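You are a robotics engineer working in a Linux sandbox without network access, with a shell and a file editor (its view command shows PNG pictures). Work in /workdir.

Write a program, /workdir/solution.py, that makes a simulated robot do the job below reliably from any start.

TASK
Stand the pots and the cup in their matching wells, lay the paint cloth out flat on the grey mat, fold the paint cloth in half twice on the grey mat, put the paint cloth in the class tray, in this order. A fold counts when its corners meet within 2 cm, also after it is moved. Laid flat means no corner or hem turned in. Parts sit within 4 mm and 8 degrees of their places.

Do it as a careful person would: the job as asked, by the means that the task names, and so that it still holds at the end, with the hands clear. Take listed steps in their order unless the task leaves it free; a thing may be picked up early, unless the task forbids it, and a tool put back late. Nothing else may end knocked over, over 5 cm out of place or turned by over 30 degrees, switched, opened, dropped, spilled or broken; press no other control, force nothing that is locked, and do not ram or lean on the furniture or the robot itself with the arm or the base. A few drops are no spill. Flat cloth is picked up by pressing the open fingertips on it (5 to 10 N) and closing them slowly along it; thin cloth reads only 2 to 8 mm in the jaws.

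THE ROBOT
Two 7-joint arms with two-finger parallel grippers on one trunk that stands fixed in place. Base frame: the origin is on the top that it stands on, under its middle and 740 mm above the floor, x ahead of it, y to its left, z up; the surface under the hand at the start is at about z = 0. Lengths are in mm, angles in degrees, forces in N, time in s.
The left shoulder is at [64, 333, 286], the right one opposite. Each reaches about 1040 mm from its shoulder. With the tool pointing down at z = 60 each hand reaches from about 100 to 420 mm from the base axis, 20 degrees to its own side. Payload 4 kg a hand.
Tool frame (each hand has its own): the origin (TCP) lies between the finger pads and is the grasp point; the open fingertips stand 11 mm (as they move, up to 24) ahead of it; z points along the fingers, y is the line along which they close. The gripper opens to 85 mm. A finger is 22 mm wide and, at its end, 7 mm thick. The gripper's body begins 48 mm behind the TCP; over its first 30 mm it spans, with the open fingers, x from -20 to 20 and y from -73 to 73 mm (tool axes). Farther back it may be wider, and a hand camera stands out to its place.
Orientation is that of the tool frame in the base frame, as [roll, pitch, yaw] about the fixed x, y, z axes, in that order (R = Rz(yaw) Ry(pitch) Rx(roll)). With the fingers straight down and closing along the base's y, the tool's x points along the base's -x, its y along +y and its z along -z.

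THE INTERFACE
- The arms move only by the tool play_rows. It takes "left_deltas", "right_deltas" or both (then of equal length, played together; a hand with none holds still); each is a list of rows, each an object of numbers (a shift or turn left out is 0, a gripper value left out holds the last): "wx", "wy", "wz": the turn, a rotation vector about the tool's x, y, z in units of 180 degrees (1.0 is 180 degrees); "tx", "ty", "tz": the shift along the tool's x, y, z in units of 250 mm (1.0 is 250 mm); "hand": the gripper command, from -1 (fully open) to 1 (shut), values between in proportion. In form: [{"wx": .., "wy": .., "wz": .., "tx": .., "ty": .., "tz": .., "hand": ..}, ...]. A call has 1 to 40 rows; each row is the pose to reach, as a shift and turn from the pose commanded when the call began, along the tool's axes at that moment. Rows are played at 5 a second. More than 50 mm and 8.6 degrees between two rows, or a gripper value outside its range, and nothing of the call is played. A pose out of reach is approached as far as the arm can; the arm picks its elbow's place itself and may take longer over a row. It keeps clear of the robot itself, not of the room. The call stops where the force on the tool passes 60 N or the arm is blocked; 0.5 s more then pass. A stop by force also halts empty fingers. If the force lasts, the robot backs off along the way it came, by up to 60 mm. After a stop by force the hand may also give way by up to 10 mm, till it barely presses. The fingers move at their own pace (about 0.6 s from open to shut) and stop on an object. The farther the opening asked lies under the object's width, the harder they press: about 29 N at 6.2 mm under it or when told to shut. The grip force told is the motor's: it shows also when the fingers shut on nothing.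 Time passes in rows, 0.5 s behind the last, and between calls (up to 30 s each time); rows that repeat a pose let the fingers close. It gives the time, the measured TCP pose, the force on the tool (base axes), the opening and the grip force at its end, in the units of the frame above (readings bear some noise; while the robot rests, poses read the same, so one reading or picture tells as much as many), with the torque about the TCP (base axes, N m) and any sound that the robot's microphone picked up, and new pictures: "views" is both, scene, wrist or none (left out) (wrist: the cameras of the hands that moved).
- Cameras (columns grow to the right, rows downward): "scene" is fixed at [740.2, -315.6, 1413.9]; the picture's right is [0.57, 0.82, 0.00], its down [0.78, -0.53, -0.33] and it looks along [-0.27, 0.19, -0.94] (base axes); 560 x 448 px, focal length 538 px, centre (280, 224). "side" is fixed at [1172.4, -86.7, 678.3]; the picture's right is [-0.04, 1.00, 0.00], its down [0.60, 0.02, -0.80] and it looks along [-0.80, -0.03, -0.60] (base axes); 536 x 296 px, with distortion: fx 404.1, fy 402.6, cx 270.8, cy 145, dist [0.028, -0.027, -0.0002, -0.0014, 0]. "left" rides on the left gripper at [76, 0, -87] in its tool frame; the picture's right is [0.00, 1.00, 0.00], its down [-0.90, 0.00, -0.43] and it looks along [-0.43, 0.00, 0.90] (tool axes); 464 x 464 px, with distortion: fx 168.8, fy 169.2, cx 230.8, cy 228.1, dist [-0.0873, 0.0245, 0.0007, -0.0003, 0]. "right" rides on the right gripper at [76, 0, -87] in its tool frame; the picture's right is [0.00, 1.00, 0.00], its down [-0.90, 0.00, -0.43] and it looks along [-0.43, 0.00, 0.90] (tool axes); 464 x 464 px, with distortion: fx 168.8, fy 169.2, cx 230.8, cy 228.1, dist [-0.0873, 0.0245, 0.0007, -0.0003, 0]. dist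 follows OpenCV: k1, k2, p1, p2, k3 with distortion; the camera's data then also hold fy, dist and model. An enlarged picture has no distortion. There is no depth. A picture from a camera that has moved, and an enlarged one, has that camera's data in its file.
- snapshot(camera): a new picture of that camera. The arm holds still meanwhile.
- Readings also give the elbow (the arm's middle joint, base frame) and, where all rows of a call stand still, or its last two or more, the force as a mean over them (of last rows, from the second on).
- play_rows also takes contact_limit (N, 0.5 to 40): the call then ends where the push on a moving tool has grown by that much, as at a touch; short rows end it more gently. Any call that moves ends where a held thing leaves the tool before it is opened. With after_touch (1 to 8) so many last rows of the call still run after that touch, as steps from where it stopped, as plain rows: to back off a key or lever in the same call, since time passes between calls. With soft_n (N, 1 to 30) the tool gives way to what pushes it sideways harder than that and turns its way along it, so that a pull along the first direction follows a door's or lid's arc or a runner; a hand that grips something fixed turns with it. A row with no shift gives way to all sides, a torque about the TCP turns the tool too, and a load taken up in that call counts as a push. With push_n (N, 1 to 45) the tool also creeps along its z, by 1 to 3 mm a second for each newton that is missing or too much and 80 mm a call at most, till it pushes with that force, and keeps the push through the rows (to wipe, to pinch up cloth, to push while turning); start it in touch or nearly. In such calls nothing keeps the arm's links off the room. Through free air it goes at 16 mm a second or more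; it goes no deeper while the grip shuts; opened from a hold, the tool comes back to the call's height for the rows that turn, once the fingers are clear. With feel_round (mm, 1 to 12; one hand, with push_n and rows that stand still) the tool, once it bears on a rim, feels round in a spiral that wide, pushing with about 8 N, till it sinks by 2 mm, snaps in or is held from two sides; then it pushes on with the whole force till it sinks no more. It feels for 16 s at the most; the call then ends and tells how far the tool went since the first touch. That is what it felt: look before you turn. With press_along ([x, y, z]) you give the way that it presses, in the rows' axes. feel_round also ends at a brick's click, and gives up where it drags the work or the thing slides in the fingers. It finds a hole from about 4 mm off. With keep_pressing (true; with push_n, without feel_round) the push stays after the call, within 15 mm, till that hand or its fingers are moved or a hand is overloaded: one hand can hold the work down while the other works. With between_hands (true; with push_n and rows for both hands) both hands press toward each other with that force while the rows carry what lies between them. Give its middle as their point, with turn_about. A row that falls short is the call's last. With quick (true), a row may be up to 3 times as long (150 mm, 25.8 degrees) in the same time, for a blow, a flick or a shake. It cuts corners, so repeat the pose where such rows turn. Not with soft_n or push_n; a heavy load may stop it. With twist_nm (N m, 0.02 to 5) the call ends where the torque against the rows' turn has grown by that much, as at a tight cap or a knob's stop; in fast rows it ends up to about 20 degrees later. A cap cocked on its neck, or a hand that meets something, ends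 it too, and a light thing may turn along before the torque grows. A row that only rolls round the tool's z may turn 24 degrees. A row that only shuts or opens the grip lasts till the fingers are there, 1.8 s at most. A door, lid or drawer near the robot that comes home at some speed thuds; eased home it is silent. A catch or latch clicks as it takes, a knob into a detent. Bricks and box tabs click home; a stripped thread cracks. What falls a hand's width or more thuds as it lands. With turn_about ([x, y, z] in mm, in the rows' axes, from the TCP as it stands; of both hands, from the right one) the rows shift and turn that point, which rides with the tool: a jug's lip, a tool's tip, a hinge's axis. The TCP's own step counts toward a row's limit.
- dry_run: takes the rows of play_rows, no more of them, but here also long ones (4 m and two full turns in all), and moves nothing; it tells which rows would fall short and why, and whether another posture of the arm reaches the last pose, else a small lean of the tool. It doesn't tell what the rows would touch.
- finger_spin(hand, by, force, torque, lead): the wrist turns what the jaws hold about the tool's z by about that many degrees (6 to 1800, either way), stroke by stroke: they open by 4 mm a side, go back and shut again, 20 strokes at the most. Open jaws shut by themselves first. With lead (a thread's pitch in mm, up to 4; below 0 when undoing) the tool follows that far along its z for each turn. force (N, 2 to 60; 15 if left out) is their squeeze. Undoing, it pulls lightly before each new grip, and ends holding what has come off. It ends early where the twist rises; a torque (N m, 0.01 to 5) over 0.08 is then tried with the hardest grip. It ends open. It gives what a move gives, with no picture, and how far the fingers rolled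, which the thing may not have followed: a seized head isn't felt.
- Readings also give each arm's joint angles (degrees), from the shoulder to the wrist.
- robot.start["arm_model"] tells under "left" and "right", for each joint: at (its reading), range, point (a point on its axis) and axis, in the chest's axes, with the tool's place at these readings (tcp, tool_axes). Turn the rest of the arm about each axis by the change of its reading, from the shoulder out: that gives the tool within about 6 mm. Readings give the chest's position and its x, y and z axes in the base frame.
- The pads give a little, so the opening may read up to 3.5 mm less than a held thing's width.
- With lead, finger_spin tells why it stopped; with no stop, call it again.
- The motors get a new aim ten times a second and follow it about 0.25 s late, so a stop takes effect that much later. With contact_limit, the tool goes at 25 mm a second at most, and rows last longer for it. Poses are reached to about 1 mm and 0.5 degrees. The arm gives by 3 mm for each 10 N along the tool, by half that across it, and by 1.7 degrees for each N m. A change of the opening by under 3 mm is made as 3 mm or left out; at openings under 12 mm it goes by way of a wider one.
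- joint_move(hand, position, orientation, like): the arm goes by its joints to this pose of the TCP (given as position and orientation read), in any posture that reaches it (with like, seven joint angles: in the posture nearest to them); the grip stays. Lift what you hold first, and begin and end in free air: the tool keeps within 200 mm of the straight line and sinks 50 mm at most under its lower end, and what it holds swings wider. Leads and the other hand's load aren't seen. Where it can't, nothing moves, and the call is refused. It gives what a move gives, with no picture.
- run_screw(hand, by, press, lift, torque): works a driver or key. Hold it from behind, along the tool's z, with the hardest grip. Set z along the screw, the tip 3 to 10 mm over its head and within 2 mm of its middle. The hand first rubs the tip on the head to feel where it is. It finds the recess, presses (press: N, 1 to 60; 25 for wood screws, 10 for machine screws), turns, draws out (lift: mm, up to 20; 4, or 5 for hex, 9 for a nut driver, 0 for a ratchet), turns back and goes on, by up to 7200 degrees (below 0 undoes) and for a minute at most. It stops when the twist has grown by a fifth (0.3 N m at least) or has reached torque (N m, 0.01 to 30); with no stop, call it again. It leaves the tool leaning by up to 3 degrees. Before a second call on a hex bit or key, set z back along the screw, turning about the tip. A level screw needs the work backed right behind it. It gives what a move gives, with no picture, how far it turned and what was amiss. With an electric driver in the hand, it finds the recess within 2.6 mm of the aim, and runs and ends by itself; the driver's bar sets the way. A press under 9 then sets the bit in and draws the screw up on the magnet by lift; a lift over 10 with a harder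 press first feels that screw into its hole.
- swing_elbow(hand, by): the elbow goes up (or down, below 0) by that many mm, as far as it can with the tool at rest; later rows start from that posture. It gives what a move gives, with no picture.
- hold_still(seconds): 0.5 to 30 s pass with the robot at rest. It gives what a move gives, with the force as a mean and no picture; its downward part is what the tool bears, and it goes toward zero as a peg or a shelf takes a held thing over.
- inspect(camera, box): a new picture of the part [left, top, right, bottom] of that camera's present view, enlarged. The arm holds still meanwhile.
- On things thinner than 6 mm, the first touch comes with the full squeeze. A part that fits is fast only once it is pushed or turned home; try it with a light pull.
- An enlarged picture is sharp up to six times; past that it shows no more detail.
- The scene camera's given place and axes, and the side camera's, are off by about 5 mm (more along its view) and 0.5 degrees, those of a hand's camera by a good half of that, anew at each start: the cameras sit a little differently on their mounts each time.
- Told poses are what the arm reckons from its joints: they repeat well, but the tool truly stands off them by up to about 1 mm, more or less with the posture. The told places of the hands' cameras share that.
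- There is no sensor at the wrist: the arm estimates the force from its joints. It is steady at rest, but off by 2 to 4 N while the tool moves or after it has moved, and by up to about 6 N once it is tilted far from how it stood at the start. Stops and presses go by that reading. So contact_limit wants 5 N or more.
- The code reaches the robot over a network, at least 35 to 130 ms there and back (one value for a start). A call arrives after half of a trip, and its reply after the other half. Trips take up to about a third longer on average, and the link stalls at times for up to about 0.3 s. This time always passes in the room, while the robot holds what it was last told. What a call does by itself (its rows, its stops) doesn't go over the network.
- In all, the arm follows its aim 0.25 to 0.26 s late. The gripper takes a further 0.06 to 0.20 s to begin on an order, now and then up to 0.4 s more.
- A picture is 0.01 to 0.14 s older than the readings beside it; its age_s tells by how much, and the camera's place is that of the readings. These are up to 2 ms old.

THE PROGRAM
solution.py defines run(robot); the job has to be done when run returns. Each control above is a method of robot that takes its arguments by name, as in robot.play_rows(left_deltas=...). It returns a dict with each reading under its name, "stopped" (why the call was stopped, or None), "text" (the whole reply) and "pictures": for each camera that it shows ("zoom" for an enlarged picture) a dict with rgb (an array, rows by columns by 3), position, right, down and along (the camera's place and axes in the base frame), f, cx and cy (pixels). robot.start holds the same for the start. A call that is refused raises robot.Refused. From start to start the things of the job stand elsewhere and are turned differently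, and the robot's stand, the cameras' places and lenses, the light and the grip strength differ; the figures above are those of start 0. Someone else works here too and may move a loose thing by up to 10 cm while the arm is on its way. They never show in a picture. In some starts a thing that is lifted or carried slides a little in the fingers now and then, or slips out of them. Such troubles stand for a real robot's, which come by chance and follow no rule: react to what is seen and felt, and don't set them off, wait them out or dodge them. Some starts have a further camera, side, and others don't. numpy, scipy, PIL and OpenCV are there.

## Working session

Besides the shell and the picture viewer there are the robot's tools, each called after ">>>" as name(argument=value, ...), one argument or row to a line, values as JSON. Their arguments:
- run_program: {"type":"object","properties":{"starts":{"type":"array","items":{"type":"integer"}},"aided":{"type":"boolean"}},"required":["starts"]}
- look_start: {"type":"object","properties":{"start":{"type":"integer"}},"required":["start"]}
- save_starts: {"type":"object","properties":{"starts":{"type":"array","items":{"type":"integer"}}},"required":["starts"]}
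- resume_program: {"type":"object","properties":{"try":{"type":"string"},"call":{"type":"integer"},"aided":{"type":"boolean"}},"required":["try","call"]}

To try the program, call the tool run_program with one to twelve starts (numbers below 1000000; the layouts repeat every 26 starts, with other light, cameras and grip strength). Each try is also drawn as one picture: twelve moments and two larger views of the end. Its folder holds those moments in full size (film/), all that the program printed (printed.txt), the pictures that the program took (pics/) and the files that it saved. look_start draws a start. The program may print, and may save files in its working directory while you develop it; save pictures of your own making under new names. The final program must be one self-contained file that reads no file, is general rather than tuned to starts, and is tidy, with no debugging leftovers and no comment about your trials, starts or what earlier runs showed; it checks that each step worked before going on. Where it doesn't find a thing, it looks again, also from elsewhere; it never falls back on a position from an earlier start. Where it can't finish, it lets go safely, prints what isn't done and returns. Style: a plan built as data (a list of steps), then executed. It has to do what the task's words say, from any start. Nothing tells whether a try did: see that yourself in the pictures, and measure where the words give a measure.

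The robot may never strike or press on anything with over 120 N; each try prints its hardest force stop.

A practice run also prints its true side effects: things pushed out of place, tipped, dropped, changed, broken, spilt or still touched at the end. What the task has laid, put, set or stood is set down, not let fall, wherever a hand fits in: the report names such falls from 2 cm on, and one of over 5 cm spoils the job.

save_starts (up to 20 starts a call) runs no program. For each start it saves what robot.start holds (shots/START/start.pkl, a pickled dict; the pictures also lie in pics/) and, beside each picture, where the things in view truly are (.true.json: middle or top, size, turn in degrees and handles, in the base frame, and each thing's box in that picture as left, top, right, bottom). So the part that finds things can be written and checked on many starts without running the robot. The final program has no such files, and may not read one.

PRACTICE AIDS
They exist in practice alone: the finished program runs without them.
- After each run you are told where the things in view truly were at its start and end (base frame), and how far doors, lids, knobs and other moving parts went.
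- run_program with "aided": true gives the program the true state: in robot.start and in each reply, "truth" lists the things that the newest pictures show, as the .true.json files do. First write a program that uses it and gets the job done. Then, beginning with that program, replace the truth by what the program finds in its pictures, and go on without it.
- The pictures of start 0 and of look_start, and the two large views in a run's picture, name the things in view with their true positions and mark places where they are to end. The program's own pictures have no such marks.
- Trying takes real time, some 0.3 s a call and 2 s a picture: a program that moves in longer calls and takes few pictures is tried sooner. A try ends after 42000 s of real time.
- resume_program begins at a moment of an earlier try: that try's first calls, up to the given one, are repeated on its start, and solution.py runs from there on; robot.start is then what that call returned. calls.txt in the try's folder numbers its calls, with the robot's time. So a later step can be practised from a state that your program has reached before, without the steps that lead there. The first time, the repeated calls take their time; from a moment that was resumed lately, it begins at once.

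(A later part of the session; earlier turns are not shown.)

```bash
cd /workdir && cat src/e11.py src/e14.py src/x_lab.py t10.py fake.py
```

```text
import os, re
def look(g, xy, tag, height=450):
    yaw = heading(np.asarray(xy[:2]) - SHOULDER['right'][:2]) + 180
    for lean in range(0, -41, -5):
        pose = Pose((0, 0, 0), yaw, lean * along(yaw + 180)); pose = pose.but(p=at(xy, height) - pose.axes @ CAMERA_ON_TOOL)
        if posture('right', pose)[1] > 9: break
    here = {h: g.pose(h) for h in HANDS}
    g.move({h: [raised(h, here[h]), goal] for h, goal in (('left', PARK['left'].but(yaw=180)), ('right', pose))}, gap=85, rest=1, views='wrist')
    log('LOOK', tag, g.now['t'])
    C, m = truth(g)
    g.call('inspect', camera='right', box=[102, 10, 362, 270])
    if time.time() - T0 > 3600: raise Trouble('time')
    for h in HANDS:
        if abs(g.now[h + '_joint angles'][2]) > 40: g.reset_elbow(h, g.pose(h))
    return C[:, :2], m

def one_hand(g, H, mat, corner, inward):
    choices = []
    for dev, pull in itertools.product((0, -25, 25), (0, 110, 220, 330)):
      for way, ex in ((90, 170), (90, 120), (-90, 210), (0, 190), (45, 180), (135, 180)):
        d = along(way); end = np.array([440, mat[1]]) + d * ex
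        xy = corner + 54 * along(inward + dev / 2); q = xy + 25 * along(inward + dev)
        t = wrap(way + 180 - inward - dev); step = pull * unit(mat - q)
        choices.append((abs(dev) * 0.3 + 0.1 * abs(t) + (way != 90) * 20 + (ex == 120) * 8 + pull * 0.03, [Pinch(xy, inward + dev, 0)],
                        [[(at(q, 40), 0), (at(q + step / 3, 220), 0), (at(q + step, 445), t / 2)] + [(p, t) for p in drape(end, d, 410)]], way))
    poses, ways, P, way = H.plan(choices, ['right']) or H.plan(choices, ['left'])
    H.pinch(poses, 50, {h: along(p.across) for h, p in P.items()})
    g.move({h: w[:4] for h, w in ways.items()}, rest=3); g.move({h: w[4:] for h, w in ways.items()}, speed=150)
    H.spread({h: along(way) for h in poses})

def two_hand(g, H, mat, pinches, body, guess, slack, gap):
    a, b = pinches[0].xy, pinches[1].xy
    if a[1] < b[1]: pinches = pinches[::-1]; a, b = b, a
    y0 = np.clip(0, mat[1] - 50, mat[1] + 50)
    turn = wrap(90 - heading(a - b)); span = min(norm(a - b) - gap, guess[0])
    turns = [wrap(-90 - pinches[0].across), wrap(90 - pinches[1].across)]
    ways_ = [0, 180] if body is None else [180 if along(heading(body) + turn)[0] > 0 else 0]
    choices = []
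    for way in ways_:
        d = along(way); end = np.array([425, y0]) + d * (guess[1] / 2 - 6); mid = drape(end, d, guess[1])
        paths = []
        for p, s, t in zip(pinches, (1, -1), turns):
            q = p.xy + gap / 2 * along(p.across); o = np.array([0, s * span / 2, 0])
            paths.append([(at(q, 35), 0), (at((q + (mid[0] + o)[:2]) / 2, guess[1] * 0.85), t / 2), (mid[0] + o + 40 * UP, t)] + [(m + (0, s * guess[0] / 2, 0), t) for m in mid])
        choices.append((0, pinches, paths, way))
    plan = H.plan(choices)
    if not plan: log('NOPLAN'); return False
    poses, ways, P, way = plan
    H.pinch(poses, gap, {h: along(p.across) for h, p in P.items()})
    g.move({h: w[:1] for h, w in ways.items()}, speed=100)
    if not H.holding(HANDS):
        log('MISSED'); g.move({h: g.pose(h).shifted(-28 * UP) for h in HANDS}); H.release(HANDS); return False
    g.move({h: w[1:3] for h, w in ways.items()}, speed=170, rest=1)
    span = H.stretch(guess[0] + 60); log('SPAN', span, guess)
    g.call('snapshot', camera='scene'); truth(g)
    span -= 8; d = along(way); end = np.array([425, y0]) + d * (guess[1] / 2 - 6)
    ways = follow({h: g.pose(h) for h in HANDS}, [[(p + (0, s * (span / 2 - slack * ramp(p[2], 30, 4)), 0), 0) for p in drape(end, d, guess[1])] for s in (1, -1)])
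    g.move(ways, speed=140, rest=1, views='wrist'); truth(g)
    H.spread({'left': along(90), 'right': along(-90)}, slack)
    return True

def hem_pinches(a, b, inside, inset):
    e = unit(b - a); n = np.array([-e[1], e[0]]); n *= np.sign(n @ (inside[:2] - a))
    return [Pinch(a + e * inset + n * 13, heading(e), 0), Pinch(b - e * inset + n * 13, heading(-e), 0)], n

def midfold(g, H, a, b, across, half, centres, insets, top, gap, dirs=(1, -1)):
    e = unit(b - a); P = [Pinch(a + e * insets[0], heading(across), top), Pinch(b - e * insets[1], heading(across), top)]
    mid = (a + b) / 2; choices = []; hang = half - gap / 2
    for s in dirs:
      for centre in centres:
        d = across * s; end = centre + d * (half / 2 - 20)
        choices.append((0.15 * abs(centre[1] - 30), P, [[(at(p.xy, 30), 0), (at(p.xy, hang + 25), 0)] + [(q + at(p.xy - mid, 0), 0) for q in drape(end, d, hang)] for p in P], d))
    poses, ways, P, d = H.plan(choices)
    H.pinch(poses, gap)
    g.move({h: w[:1] for h, w in ways.items()}, speed=80, views='wrist'); truth(g)
    g.move({h: w[1:3] for h, w in ways.items()}, speed=140, rest=3, views='wrist'); truth(g)
    g.move({h: w[3:] for h, w in ways.items()}, speed=110, views='wrist'); truth(g)
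    return d, {h: w[-1] for h, w in ways.items()}

def worst(C):
    return max(abs(norm(C[i] - C[j]) - L) for i, j, L in ((0, 1, LONG), (2, 3, LONG), (1, 2, SHORT), (0, 3, SHORT), (0, 2, DIAGONAL), (1, 3, DIAGONAL)))

def run(robot):
    g = Rig(robot); H = ClothHands(g); log(os.getcwd())
    S = int(re.search(r'start(\d+)', os.getcwd())[1])
    mat = np.array(thing(robot.start, 'grey mat')[0]['top'])[:2]
    try:
        C, m = truth(g); C = C[:, :2]
        g.reset_elbow('left', PARK['left']); g.reset_elbow('right', PARK['right'].but(yaw=170))
        one_hand(g, H, mat, C[3], heading(m[:2] - C[3]))
        for _ in range(2):
            C, m = look(g, (430, mat[1] - 10), 'kite')
            i, j = max(((1, 3), (0, 2)), key=lambda p: norm(C[p[0]] - C[p[1]])); d = unit(C[i] - C[j])
            if two_hand(g, H, mat, [Pinch(C[j] + 54 * d, heading(d), 0), Pinch(C[i] - 54 * d, heading(-d), 0)], None, (320, 215), 8, 50): break
        last = None; slack = (14, 4)[S % 2]; inset, gap = ((46, 48), (42, 42))[S // 2 % 2]
        for k in range(5):
            C, m = look(g, (430, mat[1] - 30), 'pass%d' % k)
            log('NOTE worst', round(worst(C)), slack, inset)
            if g.open >= 0.96 and worst(C) < 15: break
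            if k == 4: raise Trouble('not flat')
            i, j = min([(0, 1), (2, 3)], key=lambda p: -norm(C[p[0]] - C[p[1]]) + 100 * (p == last)); log('NOTE hold', i, j)
            P, n = hem_pinches(C[i], C[j], m, inset)
            if two_hand(g, H, mat, P, n, (390 - 2 * inset - gap, 255), slack, gap): last = (i, j)
        u = unit(C[0] + C[3] - C[1] - C[2]); m = C.mean(0); gap = (58, 52)[S // 4 % 2]
        cs = [np.array([425, y]) for y in (mat[1] - 140, mat[1] - 80, mat[1] - 20)]
        d, ends = midfold(g, H, (C[0] + C[1]) / 2, (C[2] + C[3]) / 2, u, 195, cs, (14, 14), 0, gap)
        H.release(HANDS, d); ends = [tip_of(p)[:2] for p in ends.values()]
        C, m = look(g, np.mean(ends, 0) - d * 75, 'fold1', 350)
        log('MISMATCH1', round(norm(C[0] - C[1])), round(norm(C[2] - C[3])))
        v = unit(C[2] + C[3] - C[0] - C[1]); a = C.mean(0); n = np.array([-v[1], v[0]]); b = a + n * np.sign(n @ d) * 192
        d2, held = midfold(g, H, a, b, v * -np.sign(v[0]), 135, [np.array([x, (a + b)[1] / 2]) for x in (400, 440)], (30, 20), 1, gap, (1,))
        H.release(HANDS, wide=44)
        g.move({h: p.shifted(60 * UP) for h, p in held.items()}, rest=8, views='wrist'); C, m = truth(g)
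        log('MISMATCH2', round(max(norm(p - q) for p in C for q in C)))
        px = View(robot.start['pictures']['scene']).pixels(m); l, t = int(np.clip(px[0] - 60, 0, 440)), int(np.clip(px[1] - 60, 0, 328))
        g.call('inspect', camera='scene', box=[l, t, l + 120, t + 120])
        tray = np.array(thing(g.call('snapshot', camera='scene'), 'class tray')[-1].get('centre') or at(mat + (85, -482), 0))[:2]
        tips = {h: tip_of(p) for h, p in held.items()}; half = norm(tips['left'] - tips['right']) / 2
        turn = wrap(180 - heading(d2)); hang = 135 - gap / 2; paths = []
        for h, s in (('left', 1), ('right', -1)):
            q = tips[h][:2]; far = tray + (137, s * half); ridge = tray + (100 - hang, s * half)
            paths.append([(at(q, 30), 0), (at(q - d2 * hang * 0.6, hang * 0.8), 0), (at(q - d2 * hang, hang + 45), 0), (at((far[0], q[1] - 60), hang + 45), turn), (at(far, hang + 45), turn),
                          (at(far, hang + 10), turn), (at(far - (35, 0), hang + 8), turn), (at(ridge + (25, 0), 30), turn), (at(ridge, 11), turn)])
        ways = follow(held, paths)
        g.move({h: pressed(p, 48, 0).shifted(at(d2 * 4, 0)) for h, p in held.items()}, speed=80, gap=48)
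        g.play({h: [(pressed(p, q, 2 if q else 1).shifted(at(d2 * q / 12, 0)), q) for q in (48, 48, 41, 34, 27, 20, 13, 0)] for h, p in held.items()}, pressing=True)
        log('PINCH regrip', {h: g.gap(h) for h in HANDS})
        g.move({h: w[:1] for h, w in ways.items()}, speed=80, views='wrist'); truth(g)
        g.move({h: w[1:5] for h, w in ways.items()}, speed=130, rest=2, views='wrist'); truth(g)
        g.move({h: w[5:] for h, w in ways.items()}, speed=80, views='wrist'); truth(g)
        H.release(HANDS, along(180) * 0.5, 30)
        C, m = look(g, tray + (27, 0), 'tray', 300)
        log('MISMATCH3', round(max(norm(p - q) for p in C for q in C)))
    except Exception as e:
        import traceback; log(traceback.format_exc())
import os, re
def closeup(W, hand, target, offset, name, z=130, r=32):
    g = W.rig
    pose = camera_over(hand, target[:2] + np.array(offset), z)
    W.hands.go(W.hands.approach({hand: pose}), rest=1, views='wrist')
    v = g.view(hand); px = v.pixels([target + r * np.array(d) for d in ((1,0,0),(-1,0,0),(0,1,0),(0,-1,0),(0,0,1),(0,0,-.3))])
    c = (px.min(0) + px.max(0)) / 2; h = max((px.max(0) - px.min(0)).max() / 2, 30)
    box = np.clip([c - h, c + h], 0, 464).round().astype(int).ravel().tolist()
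    z = g.call('inspect', camera=hand, box=box)['pictures']['zoom']
    cv2.imwrite(name + '.png', np.asarray(z['rgb'])[..., ::-1])
def lens(W, tag):
    r = W.rig.call('snapshot', camera='scene'); t = thing(r, 'paint cloth')
    if not t: return log(tag, 'no truth')
    C = np.array(t[0]['own_corners']); W.C = C
    log('LENS', tag, short_truth(W.rig, r), [round(norm(C[i] - C[(i + 1) % 4])) for i in range(4)])

def aimed(hand, target, direction, dist):
    best = None
    for tilt, head, yaw in itertools.product((0, 20, 35, 50, 65), range(0, 360, 30), range(0, 360, 30)):
        pose = Pose((0, 0, 0), yaw, tilt * along(head))
        pose = wound(hand, pose.but(p=target - dist * direction - pose.axes @ CAMERA_ON_TOOL))
        local = pose.axes.T @ direction
        off = math.degrees(math.acos(np.clip(local @ unit([0.0, 0, 1.0]), -1, 1)))
        if off < 30 and easy(hand, pose) and tip_of(pose)[2] > 50:
            cost = off + 0.3 * tilt + 0.1 * abs(pose.yaw - azimuth(hand, pose) - 180)
            if best is None or cost < best[0]: best = cost, pose
def shot(W, hand, target, name, r=40):
    g = W.rig; v = g.view(hand); px = v.pixels([target + r * np.array(d) for d in np.vstack([np.eye(3), -np.eye(3)])])
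    c = v.pixels([target])[0]; h = max((px.max(0) - px.min(0)).max() / 2, 30)
    box = np.clip([c - h, c + h], 0, 464).round().astype(int).ravel().tolist()
    z = g.call('inspect', camera=hand, box=box)['pictures']['zoom']
    cv2.imwrite(name + '.png', np.asarray(z['rgb'])[..., ::-1])
def rub(W, hand, pts, yaw, press=2.0, turn=0, speed=30, gap=0, lift=30):
    g, H = W.rig, W.hands
    base = wound(hand, tip_pose(at(pts[0], 0), yaw, (0, 0)))
    P = lambda xy, z, t=0: pressed(base.but(p=base.p + at(np.array(xy) - pts[0], z), yaw=base.yaw + t), gap, 0)
    if norm(g.pose(hand).p - base.p) > 150: H.go(H.approach({hand: P(pts[0], 25)}), gap=gap)
    else: H.go({hand: [g.pose(hand).but(z=max(g.pose(hand).p[2], P(pts[0], 25).p[2])), P(pts[0], 25)]}, gap=gap)
    g.move({hand: [P(pts[0], 6)]}, speed=100, gap=gap)
    g.move({hand: [P(pts[0], -press)] + [P(q, -press, turn) for q in pts[1:]]}, speed=speed, pressing=True, gap=gap)
    log('   F', g.now[hand + '_ft_force'])
    if lift: g.move({hand: [P(pts[-1], 5, turn), P(pts[-1], lift, turn)]}, speed=60)
def grab(W, hand, xy, across, gap=44, up=20, away=(0, 0)):
    g, H = W.rig, W.hands
    p = Pinch(xy, across, gap)
    plan = H.plan([Move(0, {hand: p}, {hand: [(at(xy, up), 0), (at(xy + away, 3), 0)]})])
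    try:
        H.pinch(plan); H.carry(plan, 0, speed=80)
    except Mishap as m: log('MISHAP', m)
    H.release([hand])
def arch(W, hand, corner, d, s, g0, g1, drag, name, press=2.0):
    g, H = W.rig, W.hands
    xy = corner + s * d
    base = wound(hand, tip_pose(at(xy, 0), heading(d), (0, 0)))
    P = lambda gap, fwd, depth: pressed(base.shifted(at(fwd * d, 0)), gap, depth)
    if norm(g.pose(hand).p - base.p) > 150: H.go(H.approach({hand: P(g0, 0, -25)}), gap=g0)
    else: H.go({hand: [g.pose(hand).but(z=max(g.pose(hand).p[2], P(g0, 0, -25).p[2])), P(g0, 0, -25)]}, gap=g0)
    steps = [(g0, 0, -12), (g0, 0, -5), (g0, 0, -1), (g0, 0, press)] + [(x, 0, press) for x in np.linspace(g0, g1, 6)] + [(g1, 0, press)] * 2
    g.play({hand: [(P(*st), st[0]) for st in steps]}, pressing=True, views='wrist')
    log('LENS arch', short_truth(g), g.now[hand + '_ft_force']); shot(W, hand, at(corner + 20 * d, 10), name, 45)
    steps = [(g1 + (g0 - g1) * k / 10, drag * k / 10, press) for k in range(1, 11)] + [(g0, drag, press)] * 2 + [(g0, drag, -5), (g0, drag, -20)]
    g.play({hand: [(P(*st), st[0]) for st in steps]})
def run(robot):
    g = Rig(robot); W = ClothWork(g, None); H = W.hands
    W.mat = Mat(np.array([410., 170.]), 660., 700.); V['over'] = 20
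    try:
        lens(W, 'start'); C = W.C[:, :2].copy(); C[3] -= 27 * along(47)
        W.spread({'left': Corner(C[0], heading(C[1] - C[0]), 1, 1, 1), 'right': Corner(C[3], heading(C[2] - C[3]), -1, 1, 1)}, 'short')
        W.sight('right', W.place, 290); lens(W, 'end')
        for k in range(4): shot(W, 'right', W.C[k], 'c%d' % k, 50)
    except Exception as e:
        import traceback; log(traceback.format_exc())
import os, re
def closeup(W, hand, target, offset, name, z=130, r=32):
    g = W.rig
    pose = camera_over(hand, target[:2] + np.array(offset), z)
    W.hands.go(W.hands.approach({hand: pose}), rest=1, views='wrist')
    v = g.view(hand); px = v.pixels([target + r * np.array(d) for d in ((1,0,0),(-1,0,0),(0,1,0),(0,-1,0),(0,0,1),(0,0,-.3))])
    c = (px.min(0) + px.max(0)) / 2; h = max((px.max(0) - px.min(0)).max() / 2, 30)
    box = np.clip([c - h, c + h], 0, 464).round().astype(int).ravel().tolist()
    z = g.call('inspect', camera=hand, box=box)['pictures']['zoom']
    cv2.imwrite(name + '.png', np.asarray(z['rgb'])[..., ::-1])
def lens(W, tag):
    r = W.rig.call('snapshot', camera='scene'); t = thing(r, 'paint cloth')
    if not t: return log(tag, 'no truth')
    C = np.array(t[0]['own_corners']); W.C = C
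    log('LENS', tag, short_truth(W.rig, r), [round(norm(C[i] - C[(i + 1) % 4])) for i in range(4)])

def aimed(hand, target, direction, dist):
    best = None
    for tilt, head, yaw in itertools.product((0, 20, 35, 50, 65), range(0, 360, 30), range(0, 360, 30)):
        pose = Pose((0, 0, 0), yaw, tilt * along(head))
        pose = wound(hand, pose.but(p=target - dist * direction - pose.axes @ CAMERA_ON_TOOL))
        local = pose.axes.T @ direction
        off = math.degrees(math.acos(np.clip(local @ unit([0.0, 0, 1.0]), -1, 1)))
        if off < 30 and easy(hand, pose) and tip_of(pose)[2] > 50:
            cost = off + 0.3 * tilt + 0.1 * abs(pose.yaw - azimuth(hand, pose) - 180)
            if best is None or cost < best[0]: best = cost, pose
def shot(W, hand, target, name, r=40):
    g = W.rig; v = g.view(hand); px = v.pixels([target + r * np.array(d) for d in np.vstack([np.eye(3), -np.eye(3)])])
    c = v.pixels([target])[0]; h = max((px.max(0) - px.min(0)).max() / 2, 30)
    box = np.clip([c - h, c + h], 0, 464).round().astype(int).ravel().tolist()
    z = g.call('inspect', camera=hand, box=box)['pictures']['zoom']
    cv2.imwrite(name + '.png', np.asarray(z['rgb'])[..., ::-1])
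def rub(W, hand, pts, yaw, press=2.0, turn=0, speed=30, gap=0, lift=30):
    g, H = W.rig, W.hands
    base = wound(hand, tip_pose(at(pts[0], 0), yaw, (0, 0)))
    P = lambda xy, z, t=0: pressed(base.but(p=base.p + at(np.array(xy) - pts[0], z), yaw=base.yaw + t), gap, 0)
    if norm(g.pose(hand).p - base.p) > 150: H.go(H.approach({hand: P(pts[0], 25)}), gap=gap)
    else: H.go({hand: [g.pose(hand).but(z=max(g.pose(hand).p[2], P(pts[0], 25).p[2])), P(pts[0], 25)]}, gap=gap)
    g.move({hand: [P(pts[0], 6)]}, speed=100, gap=gap)
    g.move({hand: [P(pts[0], -press)] + [P(q, -press, turn) for q in pts[1:]]}, speed=speed, pressing=True, gap=gap)
    log('   F', g.now[hand + '_ft_force'])
    if lift: g.move({hand: [P(pts[-1], 5, turn), P(pts[-1], lift, turn)]}, speed=60)
def grab(W, hand, xy, across, gap=44, up=20, away=(0, 0)):
    g, H = W.rig, W.hands
    p = Pinch(xy, across, gap)
    plan = H.plan([Move(0, {hand: p}, {hand: [(at(xy, up), 0), (at(xy + away, 3), 0)]})])
    try:
        H.pinch(plan); H.carry(plan, 0, speed=80)
    except Mishap as m: log('MISHAP', m)
    H.release([hand])
def arch(W, hand, corner, d, s, g0, g1, drag, name, press=2.0):
    g, H = W.rig, W.hands
    xy = corner + s * d
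    base = wound(hand, tip_pose(at(xy, 0), heading(d), (0, 0)))
    P = lambda gap, fwd, depth: pressed(base.shifted(at(fwd * d, 0)), gap, depth)
    if norm(g.pose(hand).p - base.p) > 150: H.go(H.approach({hand: P(g0, 0, -25)}), gap=g0)
    else: H.go({hand: [g.pose(hand).but(z=max(g.pose(hand).p[2], P(g0, 0, -25).p[2])), P(g0, 0, -25)]}, gap=g0)
    steps = [(g0, 0, -12), (g0, 0, -5), (g0, 0, -1), (g0, 0, press)] + [(x, 0, press) for x in np.linspace(g0, g1, 6)] + [(g1, 0, press)] * 2
    g.play({hand: [(P(*st), st[0]) for st in steps]}, pressing=True, views='wrist')
    log('LENS arch', short_truth(g), g.now[hand + '_ft_force']); shot(W, hand, at(corner + 20 * d, 10), name, 45)
    steps = [(g1 + (g0 - g1) * k / 10, drag * k / 10, press) for k in range(1, 11)] + [(g0, drag, press)] * 2 + [(g0, drag, -5), (g0, drag, -20)]
    g.play({hand: [(P(*st), st[0]) for st in steps]})
import sys; sys.path.insert(0,'/workdir')
import solution as S, numpy as np, dev, time, os, fake, cv2, inspect
def render(mat,xy,course,side,poly):
    G=S.Grid((-100,-800),(1000,800),1.0); im=np.zeros(G.x.shape+(3,),np.float32); im[:]=(166,136,97); im[G.x>mat[0]+288]=(160,128,107)
    im[(abs(G.x-mat[0])<250)&(abs(G.y-mat[1])<270)]=(125,135,143)
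    d=np.stack([G.x-xy[0],G.y-xy[1]],-1); a=d@S.along(course); b=d@S.along(course+90*side)
    M=np.zeros((300,420),np.uint8); cv2.fillPoly(M,[np.array(poly,np.int32)],1)
    ins=(a>=0)&(b>=0)&(a<391)&(b<272); ins[ins]=M[b[ins].astype(int),a[ins].astype(int)]>0
    im[ins]=(222,217,192); e=np.minimum(a,391-a); im[ins&((abs(e-26)<3.5)|(abs(e-41.5)<3.5))]=(205,98,82)
    return S.View(dict(rgb=im,position=(-100,-800,1e6),right=(0,1,0),down=(1,0,0),along=(0,0,-1),f=1e6,cx=0.5,cy=0.5))
rng=np.random.default_rng(1)
for i in map(int,sys.argv[1:]):
    os.makedirs(f'/tmp/x_start{i}',exist_ok=True); os.chdir(f'/tmp/x_start{i}')
    R=fake.Fake(i,S); T=dev.true(i); mat=np.array(T['grey']['top'])[:2]; R.start['truth']=[T['grey']]; R.st['truth']=[T['paint']]; R.snapshot=lambda **k:{'truth':[T['paint']]}
    st={'n':0}
    def zoom(g,hand,place,radius):
        f=[x for x in inspect.stack() if x.function in('find_cloth','take_diagonal','take_peak','fold_once','fold_twice','run','into_tray')][0]; W=f.frame.f_locals.get('self') or f.frame.f_locals['W']; f=f.function
        if f=='find_cloth' and W.place[1]<-250: return render(mat,np.array(T['paint']['own_corners'][3][:2]),-52+rng.normal()*8,-1,[(0,0),(200,0),(200,200),(0,150)])
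        if f=='find_cloth': return render(mat,W.place+(136,195),-90,-1,[(0,0),(391,0),(391,272),(0,272)])
        if f=='take_diagonal':
            (h,)=W.hands.held; t=W.hands.tip(h)[:2]; w=S.unit(W.place-t); return render(mat,t+w*305,S.heading(-w)+35+rng.normal()*15,-1,[(0,0),(150,0),(240,170),(0,130)])
        if f=='take_peak':
            (h,)=W.hands.held; k=W.in_hand(h); return render(mat,k.place(-15,-60),k.course,k.side,[(0,0),(391,0),(391,200),(0,66)])
        if f=='fold_once': return render(mat,W.place+(136,-97),90,1,[(0,0),(195,0),(195,272),(0,272)])
        return render(mat,W.place+(68,-97),90,1,[(0,0),(195,0),(195,120),(0,120)])
    S.Rig.zoom=zoom
    S.Rig.view=lambda g,c: render(mat,(0,0),0,1,[(0,0),(1,0),(1,1)])
    def wells(P): P.cloth=np.array([T['paint']['centre']]); P.tray=S.Tray(T['tray']['centre'][:2],0,[])
    S.PotWork.find_wells=wells
    S.PotWork.check_tray=lambda P:None
    def log(*a):
        if not str(a[0]).startswith(('     .','   dry','       !','PINCH','SPAN','MISM','PEEK','SIGHT','/tmp','V','   sides','MAT','FOLD1')): print(*a)
    S.log=log
    print('=====',i,mat); t=time.time(); S.run(R); print(round(time.time()-t))
"""kinematic stand-in for the robot (no physics)"""
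import numpy as np, dev, copy
from scipy.spatial.transform import Rotation as Ro
class Fake:
    class Refused(Exception): pass
    def __init__(s, i, S):
        s.S=S; s.start=dev.shot(i); s.st={k:v for k,v in s.start.items() if k not in('pictures','arm_model')}; s.st['stopped']=None; s.st['text']=''
        s.yaw={h:S.Rig(s).pose(h).yaw for h in S.HANDS}; s.worst=99
    def _set(s,h,p,R):
        S=s.S; s.st[h+'_position']=[round(float(v),2) for v in p]; s.st[h+'_orientation']=list(Ro.from_matrix(R).as_euler('xyz',degrees=True))
        up=-R[:,2]; pose=S.Pose(p,0,S.unit(up[:2])*np.degrees(np.arccos(min(up[2],1)))); y=S.heading((pose.axes@S.FINGERS_DOWN).T@-R[:,0])
        s.yaw[h]+=S.wrap(y-s.yaw[h]); j,sp=S.posture(h,pose.but(yaw=s.yaw[h]))
        if sp<0: print('   !! out of reach',h,np.round(p),round(s.yaw[h]),pose.lean.round(),round(sp),None if j is None else np.round(j))
        if j: s.st[h+'_joint angles']=j
    def play_rows(s,**k):
        for h in s.S.HANDS:
            rows=k.get(h+'_deltas')
            if not rows: continue
            p=np.array(s.st[h+'_position']); R=Ro.from_euler('xyz',s.st[h+'_orientation'],degrees=True).as_matrix(); lp,lR=p,R
            for r in rows:
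                q=p+R@np.array([r['tx'],r['ty'],r['tz']])*250; Q=R@Ro.from_rotvec(np.array([r['wx'],r['wy'],r['wz']])*np.pi).as_matrix()
                if np.linalg.norm(q-lp)>50.01 or np.degrees(Ro.from_matrix(lR.T@Q).magnitude())>8.61: print('   !! row too long',np.linalg.norm(q-lp),np.degrees(Ro.from_matrix(lR.T@Q).magnitude()))
                s._set(h,q,Q); lp,lR=q,Q
                if 'hand' in r: s.st[h+'_finger_gap']=max((1-r['hand'])*42.5,2.0)
            n=len(rows)
        s.st['t']=round(s.st['t']+n*0.2+0.6,1)
        return dict(s.st)
    def joint_move(s,hand,position,orientation,like):
        s.yaw[hand]=s.S.wound(hand,s.S.Pose(position,orientation[2]+180)).yaw
        s._set(hand,np.array(position),Ro.from_euler('xyz',orientation,degrees=True).as_matrix()); return dict(s.st)
    def dry_run(s,**k): return {'text':'ok'}
    def inspect(s,**k): return {}
    def snapshot(s,**k): return {}
```

```bash
cd /workdir && cat src/d_pots.py
```

```text
CAMERA_ON_TOOL = np.array([76.0, 0.0, -87.0])
PARK = {"left": Pose((400, 540, 330), 150), "right": Pose((460, -470, 330), 110)}
REST = Pose((420, -250, 250), 180)
ROBOT_POSTS = np.array([(0, 0, 48, 50), (52, -11, 15, 105), (52, 11, 15, 105), (25, 0, 28, 105), (-10, 0, 28, 200),
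                        (-50, 0, 32, 400), (-100, 0, 50, 900), (60, -330, 58, 340), (60, 330, 58, 340)], float)
SURVEY_LOOKS = [[((400, -330), 90), ((290, -130), 130)],
                [((520, -150), 90), ((360, -430), 60), ((230, -30), 170)],
                [((560, -400), 120), ((400, 50), 120), ((300, -200), 200)]]
TILTS = (0, -4, 4, *range(-56, -7, 8), *range(8, 57, 8))


def other(hand):
    return HANDS[hand == "left"]


def look_pose(hand, target, height, yaw):
    """The pose in which the hand's camera stands straight over a place."""
    pose = Pose((0, 0, 0), yaw)
    return wound(hand, pose.but(p=at(target, height) - pose.axes @ CAMERA_ON_TOOL))


def tool_pose(hand, point, yaw, tilt, depth):
    """The pose with a point this far ahead of the TCP, tilted about the line along which the jaws close."""
    pose = Pose((0, 0, 0), yaw, tilt * along(yaw))
    return wound(hand, pose.but(p=point - depth * pose.axes[:, 2]))


@functools.lru_cache
def hand_balls(gap):
    """Balls (x, y, z, radius in the tool frame) that cover the open hand and the wrist."""
    balls = [(0, 0, -68, 21), (76, 0, -87, 25), (40, 0, -100, 25), (0, 0, -112, 38), (0, 0, -145, 46),
             (0, 0, -190, 50), (60, 0, -170, 35), (0, 0, -250, 50), (0, 0, -310, 60)]
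    for side in (-1, 1):
        balls += [(x, side * (gap / 2 + 3.5), z, 4) for x in (-8, 0, 8) for z in (20, 12)]
        balls += [(0, side * (gap / 2 + 6), -2, 12), (0, side * (gap / 2 + 16), -32, 18)]
        balls += [(0, side * y, -68, 21) for y in (25, 48)]
    return np.array(balls, float)


def clearance(pose, gap, posts):
    """The least room between the hand and upright posts (x, y, radius, top)."""
    balls = hand_balls(gap)
    centres = pose.p + balls[:, :3] @ pose.axes.T
    beside = np.hypot(centres[:, :1] - posts[:, 0], centres[:, 1:2] - posts[:, 1]) - posts[:, 2]
    above = centres[:, 2:] - posts[:, 3]
    distance = np.where((beside > 0) | (above > 0), np.hypot(np.maximum(beside, 0), np.maximum(above, 0)),
                        np.maximum(beside, above))
    return float((distance - balls[:, 3:]).min(initial=1000.0))


def cloth_posts(views):
    """Upright posts that fill the heap of cloth."""
    grid = Grid(*TABLE, 4.0)
    seen = [view.sample(view.clear, grid.points()) for view in views]
    tops = np.zeros(grid.x.shape)
    for z in (5, 20, 35):
        cloth = [view.sample(np.maximum(view.paints["beige"], view.paints["red"]), grid.points(z)) for view in views]
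        likely = np.min([1 - shown * (1 - share) for shown, share in zip(seen, cloth)], axis=0) * np.max(seen, axis=0)
        labels, _ = ndimage.label(ndimage.binary_opening(cv2.blur(likely, (3, 3)) > 0.4, np.ones((3, 3))))
        tops[labels == 1 + np.argmax(np.bincount(labels.ravel(), minlength=2)[1:])] = z + 10
    tops = np.maximum(tops, np.minimum(80, 8 * ndimage.distance_transform_edt(tops > 0)))
    keep = (tops > 0) & (np.indices(tops.shape) % 2 == 0).all(axis=0)
    return np.column_stack([grid.x[keep], grid.y[keep], np.full(keep.sum(), 7.0), tops[keep]])


class Hold:
    """How a vessel sits in a hand: at which of its heights, how far ahead of the TCP, and at what tilt."""

    def __init__(self, hand, vessel, lie, yaw, tilt, slope, depth):
        self.hand, self.vessel, self.tilt, self.slope, self.depth = hand, vessel, tilt, slope, depth
        self.level = vessel.height / 2 if slope else vessel.height - 14
        self.hang = math.hypot(vessel.height / 2, vessel.rim) if slope else self.level
        self.width = 2 * float(np.interp((self.level + 11) / vessel.height, *vessel.profile))
        self.open = round(2 * vessel.rim + 16)
        self.point = lie.centre + (self.level - vessel.height / 2) * lie.axis
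        self.grasp = tool_pose(hand, self.point, yaw, tilt, depth)

    def pose(self, point, yaw, slope):
        """The hand's pose that has the held point there, with the vessel at that slope."""
        return tool_pose(self.hand, point, yaw, self.tilt - self.slope + slope, self.depth)


Goal = collections.namedtuple("Goal", "point yaw slope in_well")


class PotWork:
    """Stands the pots and the cup in their wells."""

    def __init__(self, rig):
        self.rig = rig
        self.tray = None
        self.lies = {}
        self.stood = set()
        self.upset = set()
        self.ruled_out = collections.defaultdict(list)
        self.cloth = np.zeros((0, 4))

    def way_to(self, hand, pose):
        """A way for the hand that stays above everything on the table."""
        here = self.rig.pose(hand)
        if norm((pose.p - here.p)[:2]) < 15 and abs(pose.yaw - here.yaw) < 15:
            return [pose]
        lifted = here.but(z=max(here.p[2], 115))
        return [lifted] + swing(hand, lifted, pose.but(z=max(pose.p[2], 115))) + [pose]

    def look(self, hand, pose, gap=None):
        self.rig.move({hand: self.way_to(hand, pose)}, gap=gap, rest=1, views="wrist")
        return self.rig.view(hand)

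    def park(self, hand):
        if norm(self.rig.pose(hand).p - PARK[hand].p) > 30:
            self.rig.move({hand: self.way_to(hand, PARK[hand])})

    def barred(self, vessel):
        """Circles in which the vessel isn't looked for from afar."""
        wells = [(*self.tray.well(v), 36) for v in POTS + [CUP] if v is vessel or vessel not in self.upset]
        return wells + [post[:3] for post in ROBOT_POSTS] + self.ruled_out[vessel]

    def survey(self, looks):
        """Looks over the table from above and notes where the vessels and the cloth are."""
        rig, views = self.rig, []
        for target, yaw in looks:
            here = {hand: rig.pose(hand) for hand in HANDS}
            goal = {"right": look_pose("right", target, 400, yaw), "left": PARK["left"]}
            rig.move({hand: [here[hand].but(z=max(here[hand].p[2], 150)), goal[hand]] for hand in HANDS},
                     gap=FULL_GAP, rest=1, views="wrist")
            views.append(rig.view("right"))
        self.cloth = cloth_posts(views)
        self.tray = self.tray or find_tray(views)
        for vessel in (set(POTS + [CUP]) - self.stood) if self.tray else ():
            place, sure = find_vessel(views, vessel, Grid(*TABLE, 3.0), self.barred(vessel))
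            log("survey", vessel.name, place, round(sure, 2), true_xy(rig, vessel))  #D
            if sure > 0.35:
                self.lies[vessel] = Lie(at(place, vessel.height / 2), UP, 0.0)

    def look_at_tray(self, yaw, height=205.0):
        view = self.look("right", look_pose("right", self.tray.dots()[2], height, yaw))
        dots = find_dots(view, self.tray, 10)
        if len(dots) < 3:
            self.tray = find_tray([view]) or self.tray
            dots = find_dots(view, self.tray, 10)
        return view, dots

    def find_wells(self):
        """Finds the tray; its marks, seen closely from several sides, also tell how the camera sits."""
        for looks in SURVEY_LOOKS:
            self.survey(looks)
            sightings = []
            for yaw, height in ((90, 260), (90, 190), (175, 190), (260, 200)) if self.tray else ():
                view, dots = self.look_at_tray(yaw, height)
                if len(dots) >= 3:
                    sightings.append((view, dots))
                    self.tray = fit_tray(self.tray, sightings[-1:], False)[0]
            if len(sightings) >= 2:
                tray, mount, miss = fit_tray(self.tray, sightings, True)
                log("tray", tray.centre.round(2), round(tray.yaw, 2), tray.paints, mount.round(2), miss)  #D
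                if miss < 2:
                    self.tray, self.rig.mount["right"] = tray, mount
                    return
            self.tray = None
        raise Trouble("the tray's wells weren't found")

    def check_tray(self):
        """Looks where the tray is now, and returns that view."""
        yaw = self.tray.yaw + (90 if self.rig.pose("right").yaw < 180 else 270)
        for height in (205, 380, 205):
            view, dots = self.look_at_tray(yaw, height)
            if len(dots) >= 3 and height < 300:
                tray = fit_tray(self.tray, [(view, dots)], False)[0]
                log("  tray check", len(dots), (tray.dots() - self.tray.dots())[[0, 4], :2].round(1).tolist())  #D
                if np.abs(tray.dots() - self.tray.dots()).max() > 0.8:
                    self.tray = tray
                break
        return view

    def tray_stays(self):
        """Whether the marks that show past the held vessel are still where they were."""
        view = self.rig.view("right")
        misses = [norm(pixel - view.pixels(self.tray.dots()[k])) for k, pixel in find_dots(view, self.tray, 10).items()]
        log("  dots", np.round(misses, 2))  #D
        return bool(misses) and np.median(misses) < 2.5

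    def posts(self, but):
        """The table, the tray and the other vessels."""
        posts = [(300, 0, 2000, 0), (*self.tray.place(Tray.BAY), 135, Tray.FLOOR)]
        posts += [(*self.tray.place((u, v)), 15, Tray.TOP) for u in (-106, -90, -74) for v in np.linspace(-109, 109, 15)]
        walls = [(117, v) for v in range(-120, 121, 6)] + [(u, v) for u in range(-60, 120, 6) for v in (-120, 120)]
        posts += [(*self.tray.place(uv), 4, Tray.TOP) for uv in walls]
        for vessel, lie in self.lies.items():
            radius = vessel.rim + 1 + norm(lie.axis[:2]) * vessel.height / 3
            posts += [(*lie.centre[:2], radius, lie.centre[2] + vessel.height / 2)] * (vessel is not but)
        posts += [(*self.tray.well(v), v.rim + 1, v.height + Tray.FLOOR) for v in self.stood - {but}]
        return np.array(posts, float)

    def holds(self, hand, vessel, lie):
        """The ways to grip the vessel that leave room for the hand, each with its cost."""
        slope = math.degrees(math.acos(np.clip(lie.axis[2], -1, 1)))
        turns = [(heading(lie.axis), slope), (heading(lie.axis) + 180, -slope)]
        if abs(lie.axis[2]) > 0.98:
            turns = [(yaw, end) for yaw in range(0, 360, 10) for end in ((0,) if slope < 90 else (180, -180))]
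        posts, here, found = self.posts(vessel), self.rig.pose(hand), []
        for (yaw, slope), tilt, depth in itertools.product(turns, TILTS, (13, 17, 21, 24)[:4 if len(turns) == 2 else 3]):
            hold = Hold(hand, vessel, lie, yaw, tilt, slope, depth)
            spare = posture(hand, hold.grasp)[1]
            if spare < 2 or depth == 17 and not slope:
                continue
            room, own, soft = (clearance(hold.grasp, hold.open, near) for near in (posts, ROBOT_POSTS, self.cloth))
            if room > 1.5 and own > -14:
                found.append((2.0 * max(14 - room, 0) * (not slope) + 1.5 * max(20 - own, 0) + 3.0 * max(8 - soft, 0)
                              + 0.5 * abs(tilt) + 0.08 * max(18 - spare, 0) ** 2 + 2.0 * (depth - 13)
                              + 0.03 * abs(hold.grasp.yaw - here.yaw), hold))
        return sorted(found, key=lambda option: option[0])

    def best_goal(self, hold, wells=True):
        """Where to take a held vessel, with the cost: its well, else upright on the mat, else lying there."""
        vessel, posts, options = hold.vessel, self.posts(hold.vessel), []
        if wells and hold.hand == "right" and not hold.slope:
            point = at(self.tray.well(vessel), Tray.FLOOR + hold.level)
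            options += [(0, Goal(point, self.tray.yaw + turn, 0, True)) for turn in (90, 270)]
        for spot in (self.tray.place((u, v)) for v in (310, 390) for u in (-60, -150, 30)):
            if all(norm(lie.centre[:2] - spot) > 90 for v, lie in self.lies.items() if v is not vessel):
                bearing = heading(spot - SHOULDER[hold.hand][:2])
                options += [(100, Goal(at(spot, hold.level), bearing + turn, 0, False)) for turn in range(30, 331, 30)]
                options += [(200, Goal(at(spot, vessel.rim), bearing + turn, math.copysign(90, hold.slope), False))
                            for turn in (90, 270) if hold.slope]
        ranked = sorted(((cost + 0.05 * abs(hold.pose(*goal[:3]).yaw - hold.grasp.yaw), goal) for cost, goal in options
                         if abs(hold.tilt - hold.slope + goal.slope) < 73), key=lambda option: option[0])
        for cost, goal in ranked:
            poses = [hold.pose(goal.point, goal.yaw, slope) for slope in (goal.slope, hold.slope)]
            if (min(posture(hold.hand, pose)[1] for pose in poses) > (6 if goal.in_well else 14)
                    and clearance(poses[0], round(hold.width + 10), posts) > 1):
                return cost, goal
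        return math.inf, None

    def carry_way(self, hold, start, goal):
        """The way of a held vessel to over its goal, just clear of what stands between."""
        hand, options = hold.hand, []
        posts = np.vstack([self.posts(hold.vessel), self.cloth])
        over = hold.pose(goal.point, goal.yaw, hold.slope)
        round_the_heap = hold.pose(at(self.tray.place((-80, 160)), 0), goal.yaw, hold.slope)
        for stops in ([start, over], [start, round_the_heap, over])[:1 + goal.in_well]:
            way = [start] + [pose for a, b in zip(stops, stops[1:]) for pose in swing(hand, a, b)]
            poses = [a.toward(b, share) for a, b in zip(way, way[1:]) for share in np.linspace(0, 1, 6)]
            line = np.array([pose.p + hold.depth * pose.axes[:, 2] for pose in poses])[:, :2]
            gaps = np.linalg.norm(line[:, None] - posts[:, :2], axis=2) - posts[:, 2] - hold.vessel.rim
            close = gaps.min(axis=0) < np.clip(np.minimum(gaps[0], gaps[-1]) - 4, 2, 20)
            z = posts[close, 3].max() + 10 + hold.hang - hold.depth * start.axes[2, 2]
            z = max(z, hold.grasp.p[2] + 12)
            while z < 200 and min(clearance(pose.but(z=z), round(hold.width), posts) for pose in poses[::2]) < 7:
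                z += 10
            options.append((z + 0.15 * np.linalg.norm(np.diff(line, axis=0), axis=1).sum(), [p.but(z=z) for p in way]))
        way = min(options, key=lambda option: option[0])[1]
        if goal.slope != hold.slope:
            high = at(goal.point, hold.hang + 10)
            way += [hold.pose(high, goal.yaw, slope) for slope in np.linspace(hold.slope, goal.slope, 5)]
        return way

    def plan(self, hand, vessel, lie):
        """A hold and a goal for which the robot finds the whole way in reach, or None."""
        holds, refused = self.holds(hand, vessel, lie), []
        while holds and len(refused) < 12:
            options = []
            for cost, hold in holds:
                if options and cost > min(option[0] for option in options):
                    break
                more, goal = self.best_goal(hold)
                options.append((cost + more, hold, goal))
            _, hold, goal = min(options, key=lambda option: option[0])
            if goal is None:
                break
            log("  try", hand, round(hold.grasp.yaw), hold.tilt, round(hold.slope), hold.depth, goal, round(_, 1))  #D
            way = self.way_to(hand, hold.grasp.shifted(50 * UP)) + [hold.grasp]
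            if self.rig.reachable({hand: way + self.carry_way(hold, hold.grasp, goal) + [hold.pose(*goal[:3])]}):
                return hold, goal
            refused.append(hold)
            if len(refused) != 2 or not self.rig.reset_elbow(hand, PARK[hand] if hand == "left" else REST):
                holds = [(cost, h) for cost, h in holds
                         if abs(h.grasp.yaw - hold.grasp.yaw) > 25 or abs(h.tilt - hold.tilt) > 10]
        return None

    def sight(self, hold, lie):
        """Hovers over a standing vessel and tells where the hand's camera sees it, or None."""
        vessel = hold.vessel
        view = self.look(hold.hand, hold.grasp.but(z=vessel.height + 50), hold.open)
        place, sure = find_vessel([view], vessel, Grid.around(lie.centre, 170, 2.0), self.barred(vessel))
        seen = fit_vessel([view], vessel, at(place, vessel.height / 2), UP, (5, 0, 0))
        log("  sight", vessel.name, round(sure, 2), seen.centre.round(1), round(seen.score, 2), true_xy(self.rig, vessel))  #D
        return seen if sure > 0.4 and seen.score > (0.75 if norm(seen.centre - lie.centre) < 30 else 0.5) else None

    def examine(self, vessel, near):
        """Looks at a vessel closely from three sides; returns how it lies, or None."""
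        hand, views = "right", []
        posts, target = np.vstack([self.posts(vessel), self.cloth, ROBOT_POSTS]), at(near, 25)
        poses = [tool_pose(hand, target, yaw, tilt, depth) for yaw in range(0, 360, 20)
                 for tilt in range(-40, 41, 10) for depth in (85, 130)]
        poses = [pose for pose in poses if posture(hand, pose)[1] > 10 and clearance(pose, FULL_GAP, posts) > 20]
        for _ in range(9):
            def merit(pose):
                camera = pose.p + pose.axes @ CAMERA_ON_TOOL - target
                apart = min((norm(unit(camera) - unit(view.position - target)) for view in views), default=0.0)
                return (min(apart, 0.7) + 0.5 * min(unit(camera)[2], 0.85) - norm(camera) / 400
                        - norm(pose.lean) / 300 - abs(pose.yaw - self.rig.pose(hand).yaw) / 1200)

            if len(views) == 3 or not poses:
                break
            pose = max(poses, key=merit)
            poses = [p for p in poses if abs(p.yaw - pose.yaw) > 25 or norm(p.lean - pose.lean) > 15]
            if self.rig.reachable({hand: self.way_to(hand, pose)}):
                views.append(self.look(hand, pose, FULL_GAP))
        lie = fit_any_lie(views, vessel, near) if len(views) > 1 else None
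        log("  examine", vessel.name, len(views), lie, true_xy(self.rig, vessel))  #D
        return lie if lie and lie.score > 0.72 else None

    def lower(self, hand, pose):
        """Goes down to a pose or to the first touch; returns how high above the pose that was."""
        for _ in range(4):
            before = self.rig.now[hand + "_ft_force"][2]
            stopped = self.rig.move({hand: pose}, speed=25, contact_limit=8)
            if not stopped or self.rig.now[hand + "_ft_force"][2] > min(before + 3, 4):
                break
        return self.rig.pose(hand).p[2] - pose.p[2]

    def grip(self, hold):
        """Closes the hand on the vessel; tells whether it holds it."""
        rig, hand = self.rig, hold.hand
        rig.move({hand: self.way_to(hand, hold.grasp.shifted(32 * UP))}, gap=hold.open)
        if self.lower(hand, hold.grasp) < 4:
            rig.move({hand: hold.grasp}, gap=hold.width - hold.vessel.squeeze, rest=1)
            if self.holding(hold) and rig.gap(hand) < 2 * hold.vessel.rim + 3:
                return True
        self.let_go(hold)
        return False

    def holding(self, hold):
        return self.rig.gap(hold.hand) > hold.width - hold.vessel.squeeze + 1.8

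    def let_go(self, hold):
        here = self.rig.pose(hold.hand)
        gap = 2 * hold.vessel.rim + 10
        self.rig.play({hold.hand: [(here, gap)] * 2 + [(here.shifted(k * 15 * UP), gap) for k in (1, 2, 4)]})

    def insert(self, hold, goal):
        """Lowers the held vessel into its well; tells whether it went in."""
        rig, hand = self.rig, hold.hand
        if not self.tray_stays():
            self.check_tray()
            goal = goal._replace(point=at(self.tray.well(hold.vessel), goal.point[2]),
                                 yaw=goal.yaw + wrap(2 * (self.tray.yaw + 90 - goal.yaw)) / 2)
            rig.move({hand: self.way_to(hand, hold.pose(*goal[:3]).shifted(60 * UP))})
        floor = hold.pose(*goal[:3]).shifted(-2 * UP)
        height = self.lower(hand, floor)
        log("  insert height", round(height, 2))  #D
        if 12 < height < 32 and self.holding(hold):
            down = [float(v) for v in rig.pose(hand).axes.T @ -UP]
            rig.move({hand: rig.pose(hand)}, rest=1, push_n=10, feel_round=4, press_along=down)
            return rig.pose(hand).p[2] - floor.p[2] < max(12, height - 10)
        return height <= 12

    def move_vessel(self, hold, goal):
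        """Takes the vessel to its goal; returns the place at which it was set down, or None."""
        rig, hand = self.rig, hold.hand
        if not self.grip(hold):
            return hold.point
        while goal:
            rig.move({hand: self.carry_way(hold, rig.pose(hand), goal)}, speed=170, rest=1, views="wrist")
            log("  over goal", goal.point.round(1), true_xy(rig, hold.vessel))  #D
            if not self.holding(hold):
                break
            if not goal.in_well:
                self.lower(hand, hold.pose(*goal[:3]).shifted(-4 * UP))
            elif not self.insert(hold, goal) and self.holding(hold):
                log("  insert failed")  #D
                rig.move({hand: rig.pose(hand).shifted(20 * UP)})
                goal = self.best_goal(hold, wells=False)[1]
                continue
            held = self.holding(hold)
            self.let_go(hold)
            return goal.point if held else None
        log("  DROPPED")  #D
        self.let_go(hold)
        return None

    def is_seated(self, vessel, view):
        """Whether the view shows the vessel upright in its well."""
        shown = vessel._replace(height=vessel.height + Tray.FLOOR - Tray.TOP, foot=vessel.foot + 1.2)
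        centre = at(self.tray.well(vessel), Tray.TOP + shown.height / 2)
        lie = fit_vessel([view], shown, centre, UP, (3, 0, 0))
        log("  seated?", vessel.name, (lie.centre - centre)[:2].round(1), round(lie.score, 2), true_xy(self.rig, vessel))  #D
        return lie.score > 0.7 and norm(lie.centre - centre) < 4

    def locate(self, vessel, searches):
        """Searches for a vessel whose place isn't known; at last it may be at its own well."""
        self.survey(SURVEY_LOOKS[searches % len(SURVEY_LOOKS)])
        if vessel in self.upset and (vessel not in self.lies or searches % 2):
            self.lies[vessel] = Lie(at(self.tray.well(vessel), vessel.height / 2), UP, 0.0)

    def stand(self, vessel):
        searches = 0
        for _ in range(24):
            if vessel not in self.lies:
                self.locate(vessel, searches)
                searches += 1
                continue
            lie = noted = self.lies.pop(vessel)
            if vessel in self.upset:
                if norm(noted.centre[:2] - self.tray.centre) < 200 and self.is_seated(vessel, self.check_tray()):
                    self.stood.add(vessel)
                    return
                lie = self.examine(vessel, noted.centre)
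                if lie is None:
                    self.ruled_out[vessel].append((*noted.centre[:2], 25))
                    continue
            plan = self.plan("right", vessel, lie)
            if plan is None:
                self.park("right")
                plan = self.plan("left", vessel, lie)
            if plan is None:
                self.ruled_out[vessel].append((*lie.centre[:2], 25))
                continue
            hold, goal = plan
            if vessel not in self.upset:
                lie = self.sight(hold, noted)
                if lie is None or norm(lie.centre - noted.centre) > 15:
                    self.lies[vessel] = lie or noted
                    self.upset |= {vessel} if lie is None else set()
                    self.park("left")
                    continue
                hold = Hold(hold.hand, vessel, lie, hold.grasp.yaw, hold.tilt, 0, hold.depth)
            place = self.move_vessel(hold, goal)
            self.park("left")
            self.ruled_out[vessel].clear()
            self.upset.add(vessel)
            if place is not None:
                self.lies[vessel] = Lie(at(place, vessel.height / 2), UP, 0.0)
        raise Trouble("the %s isn't in its well" % vessel.name)
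```

```bash
cd /workdir && ls runs | tail -30 && cat sights.py sh.sh && ls runs/020_start4
```

```text
018_start8
019_start29
019_start30
019_start31
019_start34
019_start36
019_start38
019_start39
019_start48
019_start49
019_start51
019_start52
019_start53
020_start0
020_start10
020_start12
020_start13
020_start2
020_start22
020_start23
020_start25
020_start3
020_start5
020_start8
020_start9
021_start13
022_start13
023_start13
024_start13
025_start13
import sys,glob,os,cv2,numpy as np,dev
run=sys.argv[1]; rows=[]; sz=int(os.environ.get('SZ',150)); mx=int(os.environ.get('MAX',10))
for s in sys.argv[2:]:
    s,_,sel=s.partition(':'); fs=sorted(glob.glob(f'runs/{run}_start{s}/sight*.png')); ims=[]
    for f in fs:
        k=int(f[-6:-4])
        if sel and str(k) not in sel.split(','): continue
        im=cv2.imread(f)[...,::-1]; m=int(os.environ.get('CROP',30)); im=im[m:-m,m:-m]
        im=cv2.resize(im,(sz,sz),interpolation=cv2.INTER_AREA if sz<im.shape[0] else cv2.INTER_CUBIC); cv2.putText(im,f'{s}:{k}',(2,11),0,0.4,(255,255,0),1); ims.append(im)
    rows.append(ims[:mx])
n=max(map(len,rows)); z=np.zeros((sz,sz,3),np.uint8)
dev.save('a.png',dev.tiles([i for r in rows for i in r],int(os.environ['COLS'])) if os.environ.get('COLS') else dev.tiles([i for r in rows for i in r+[z]*(n-len(r))],n))
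#!/bin/sh
# short log: sh.sh RUN START [pattern]
grep -E "${3:-^(V|MAT|SIGHT|PINCH|SPAN|PEEK (edge|over)|MISHAP|FLAT|FOLD|MISM|.*Trouble|.*Error|   sides|  plan)}" runs/$1_start$2/log.txt | sed 's/Corner(xy=array(\([^)]*\)), course=np.float64(\([-0-9]*\)[^)]*)[^)]*)/K/; s/np.float64//g; s/, /,/g; s/array([^)]*)//g' | cut -c1-${W:-190}ls: cannot access 'runs/020_start4': No such file or directory
```

```bash
cd /workdir && ls runs/020_start0 && SZ=140 MAX=11 python3 sights.py 020 0 2 3 5 8 9 10 12 13 22 23 25
```

```text
calls.txt
film.png
log.txt
printed.txt
sight01.png
sight02.png
sight03.png
sight04.png
sight05.png
sight06.png
sight07.png
sight08.png
sight09.png
sight10.png
sight11.png
sight12.png
sight13.png
solution.py
```

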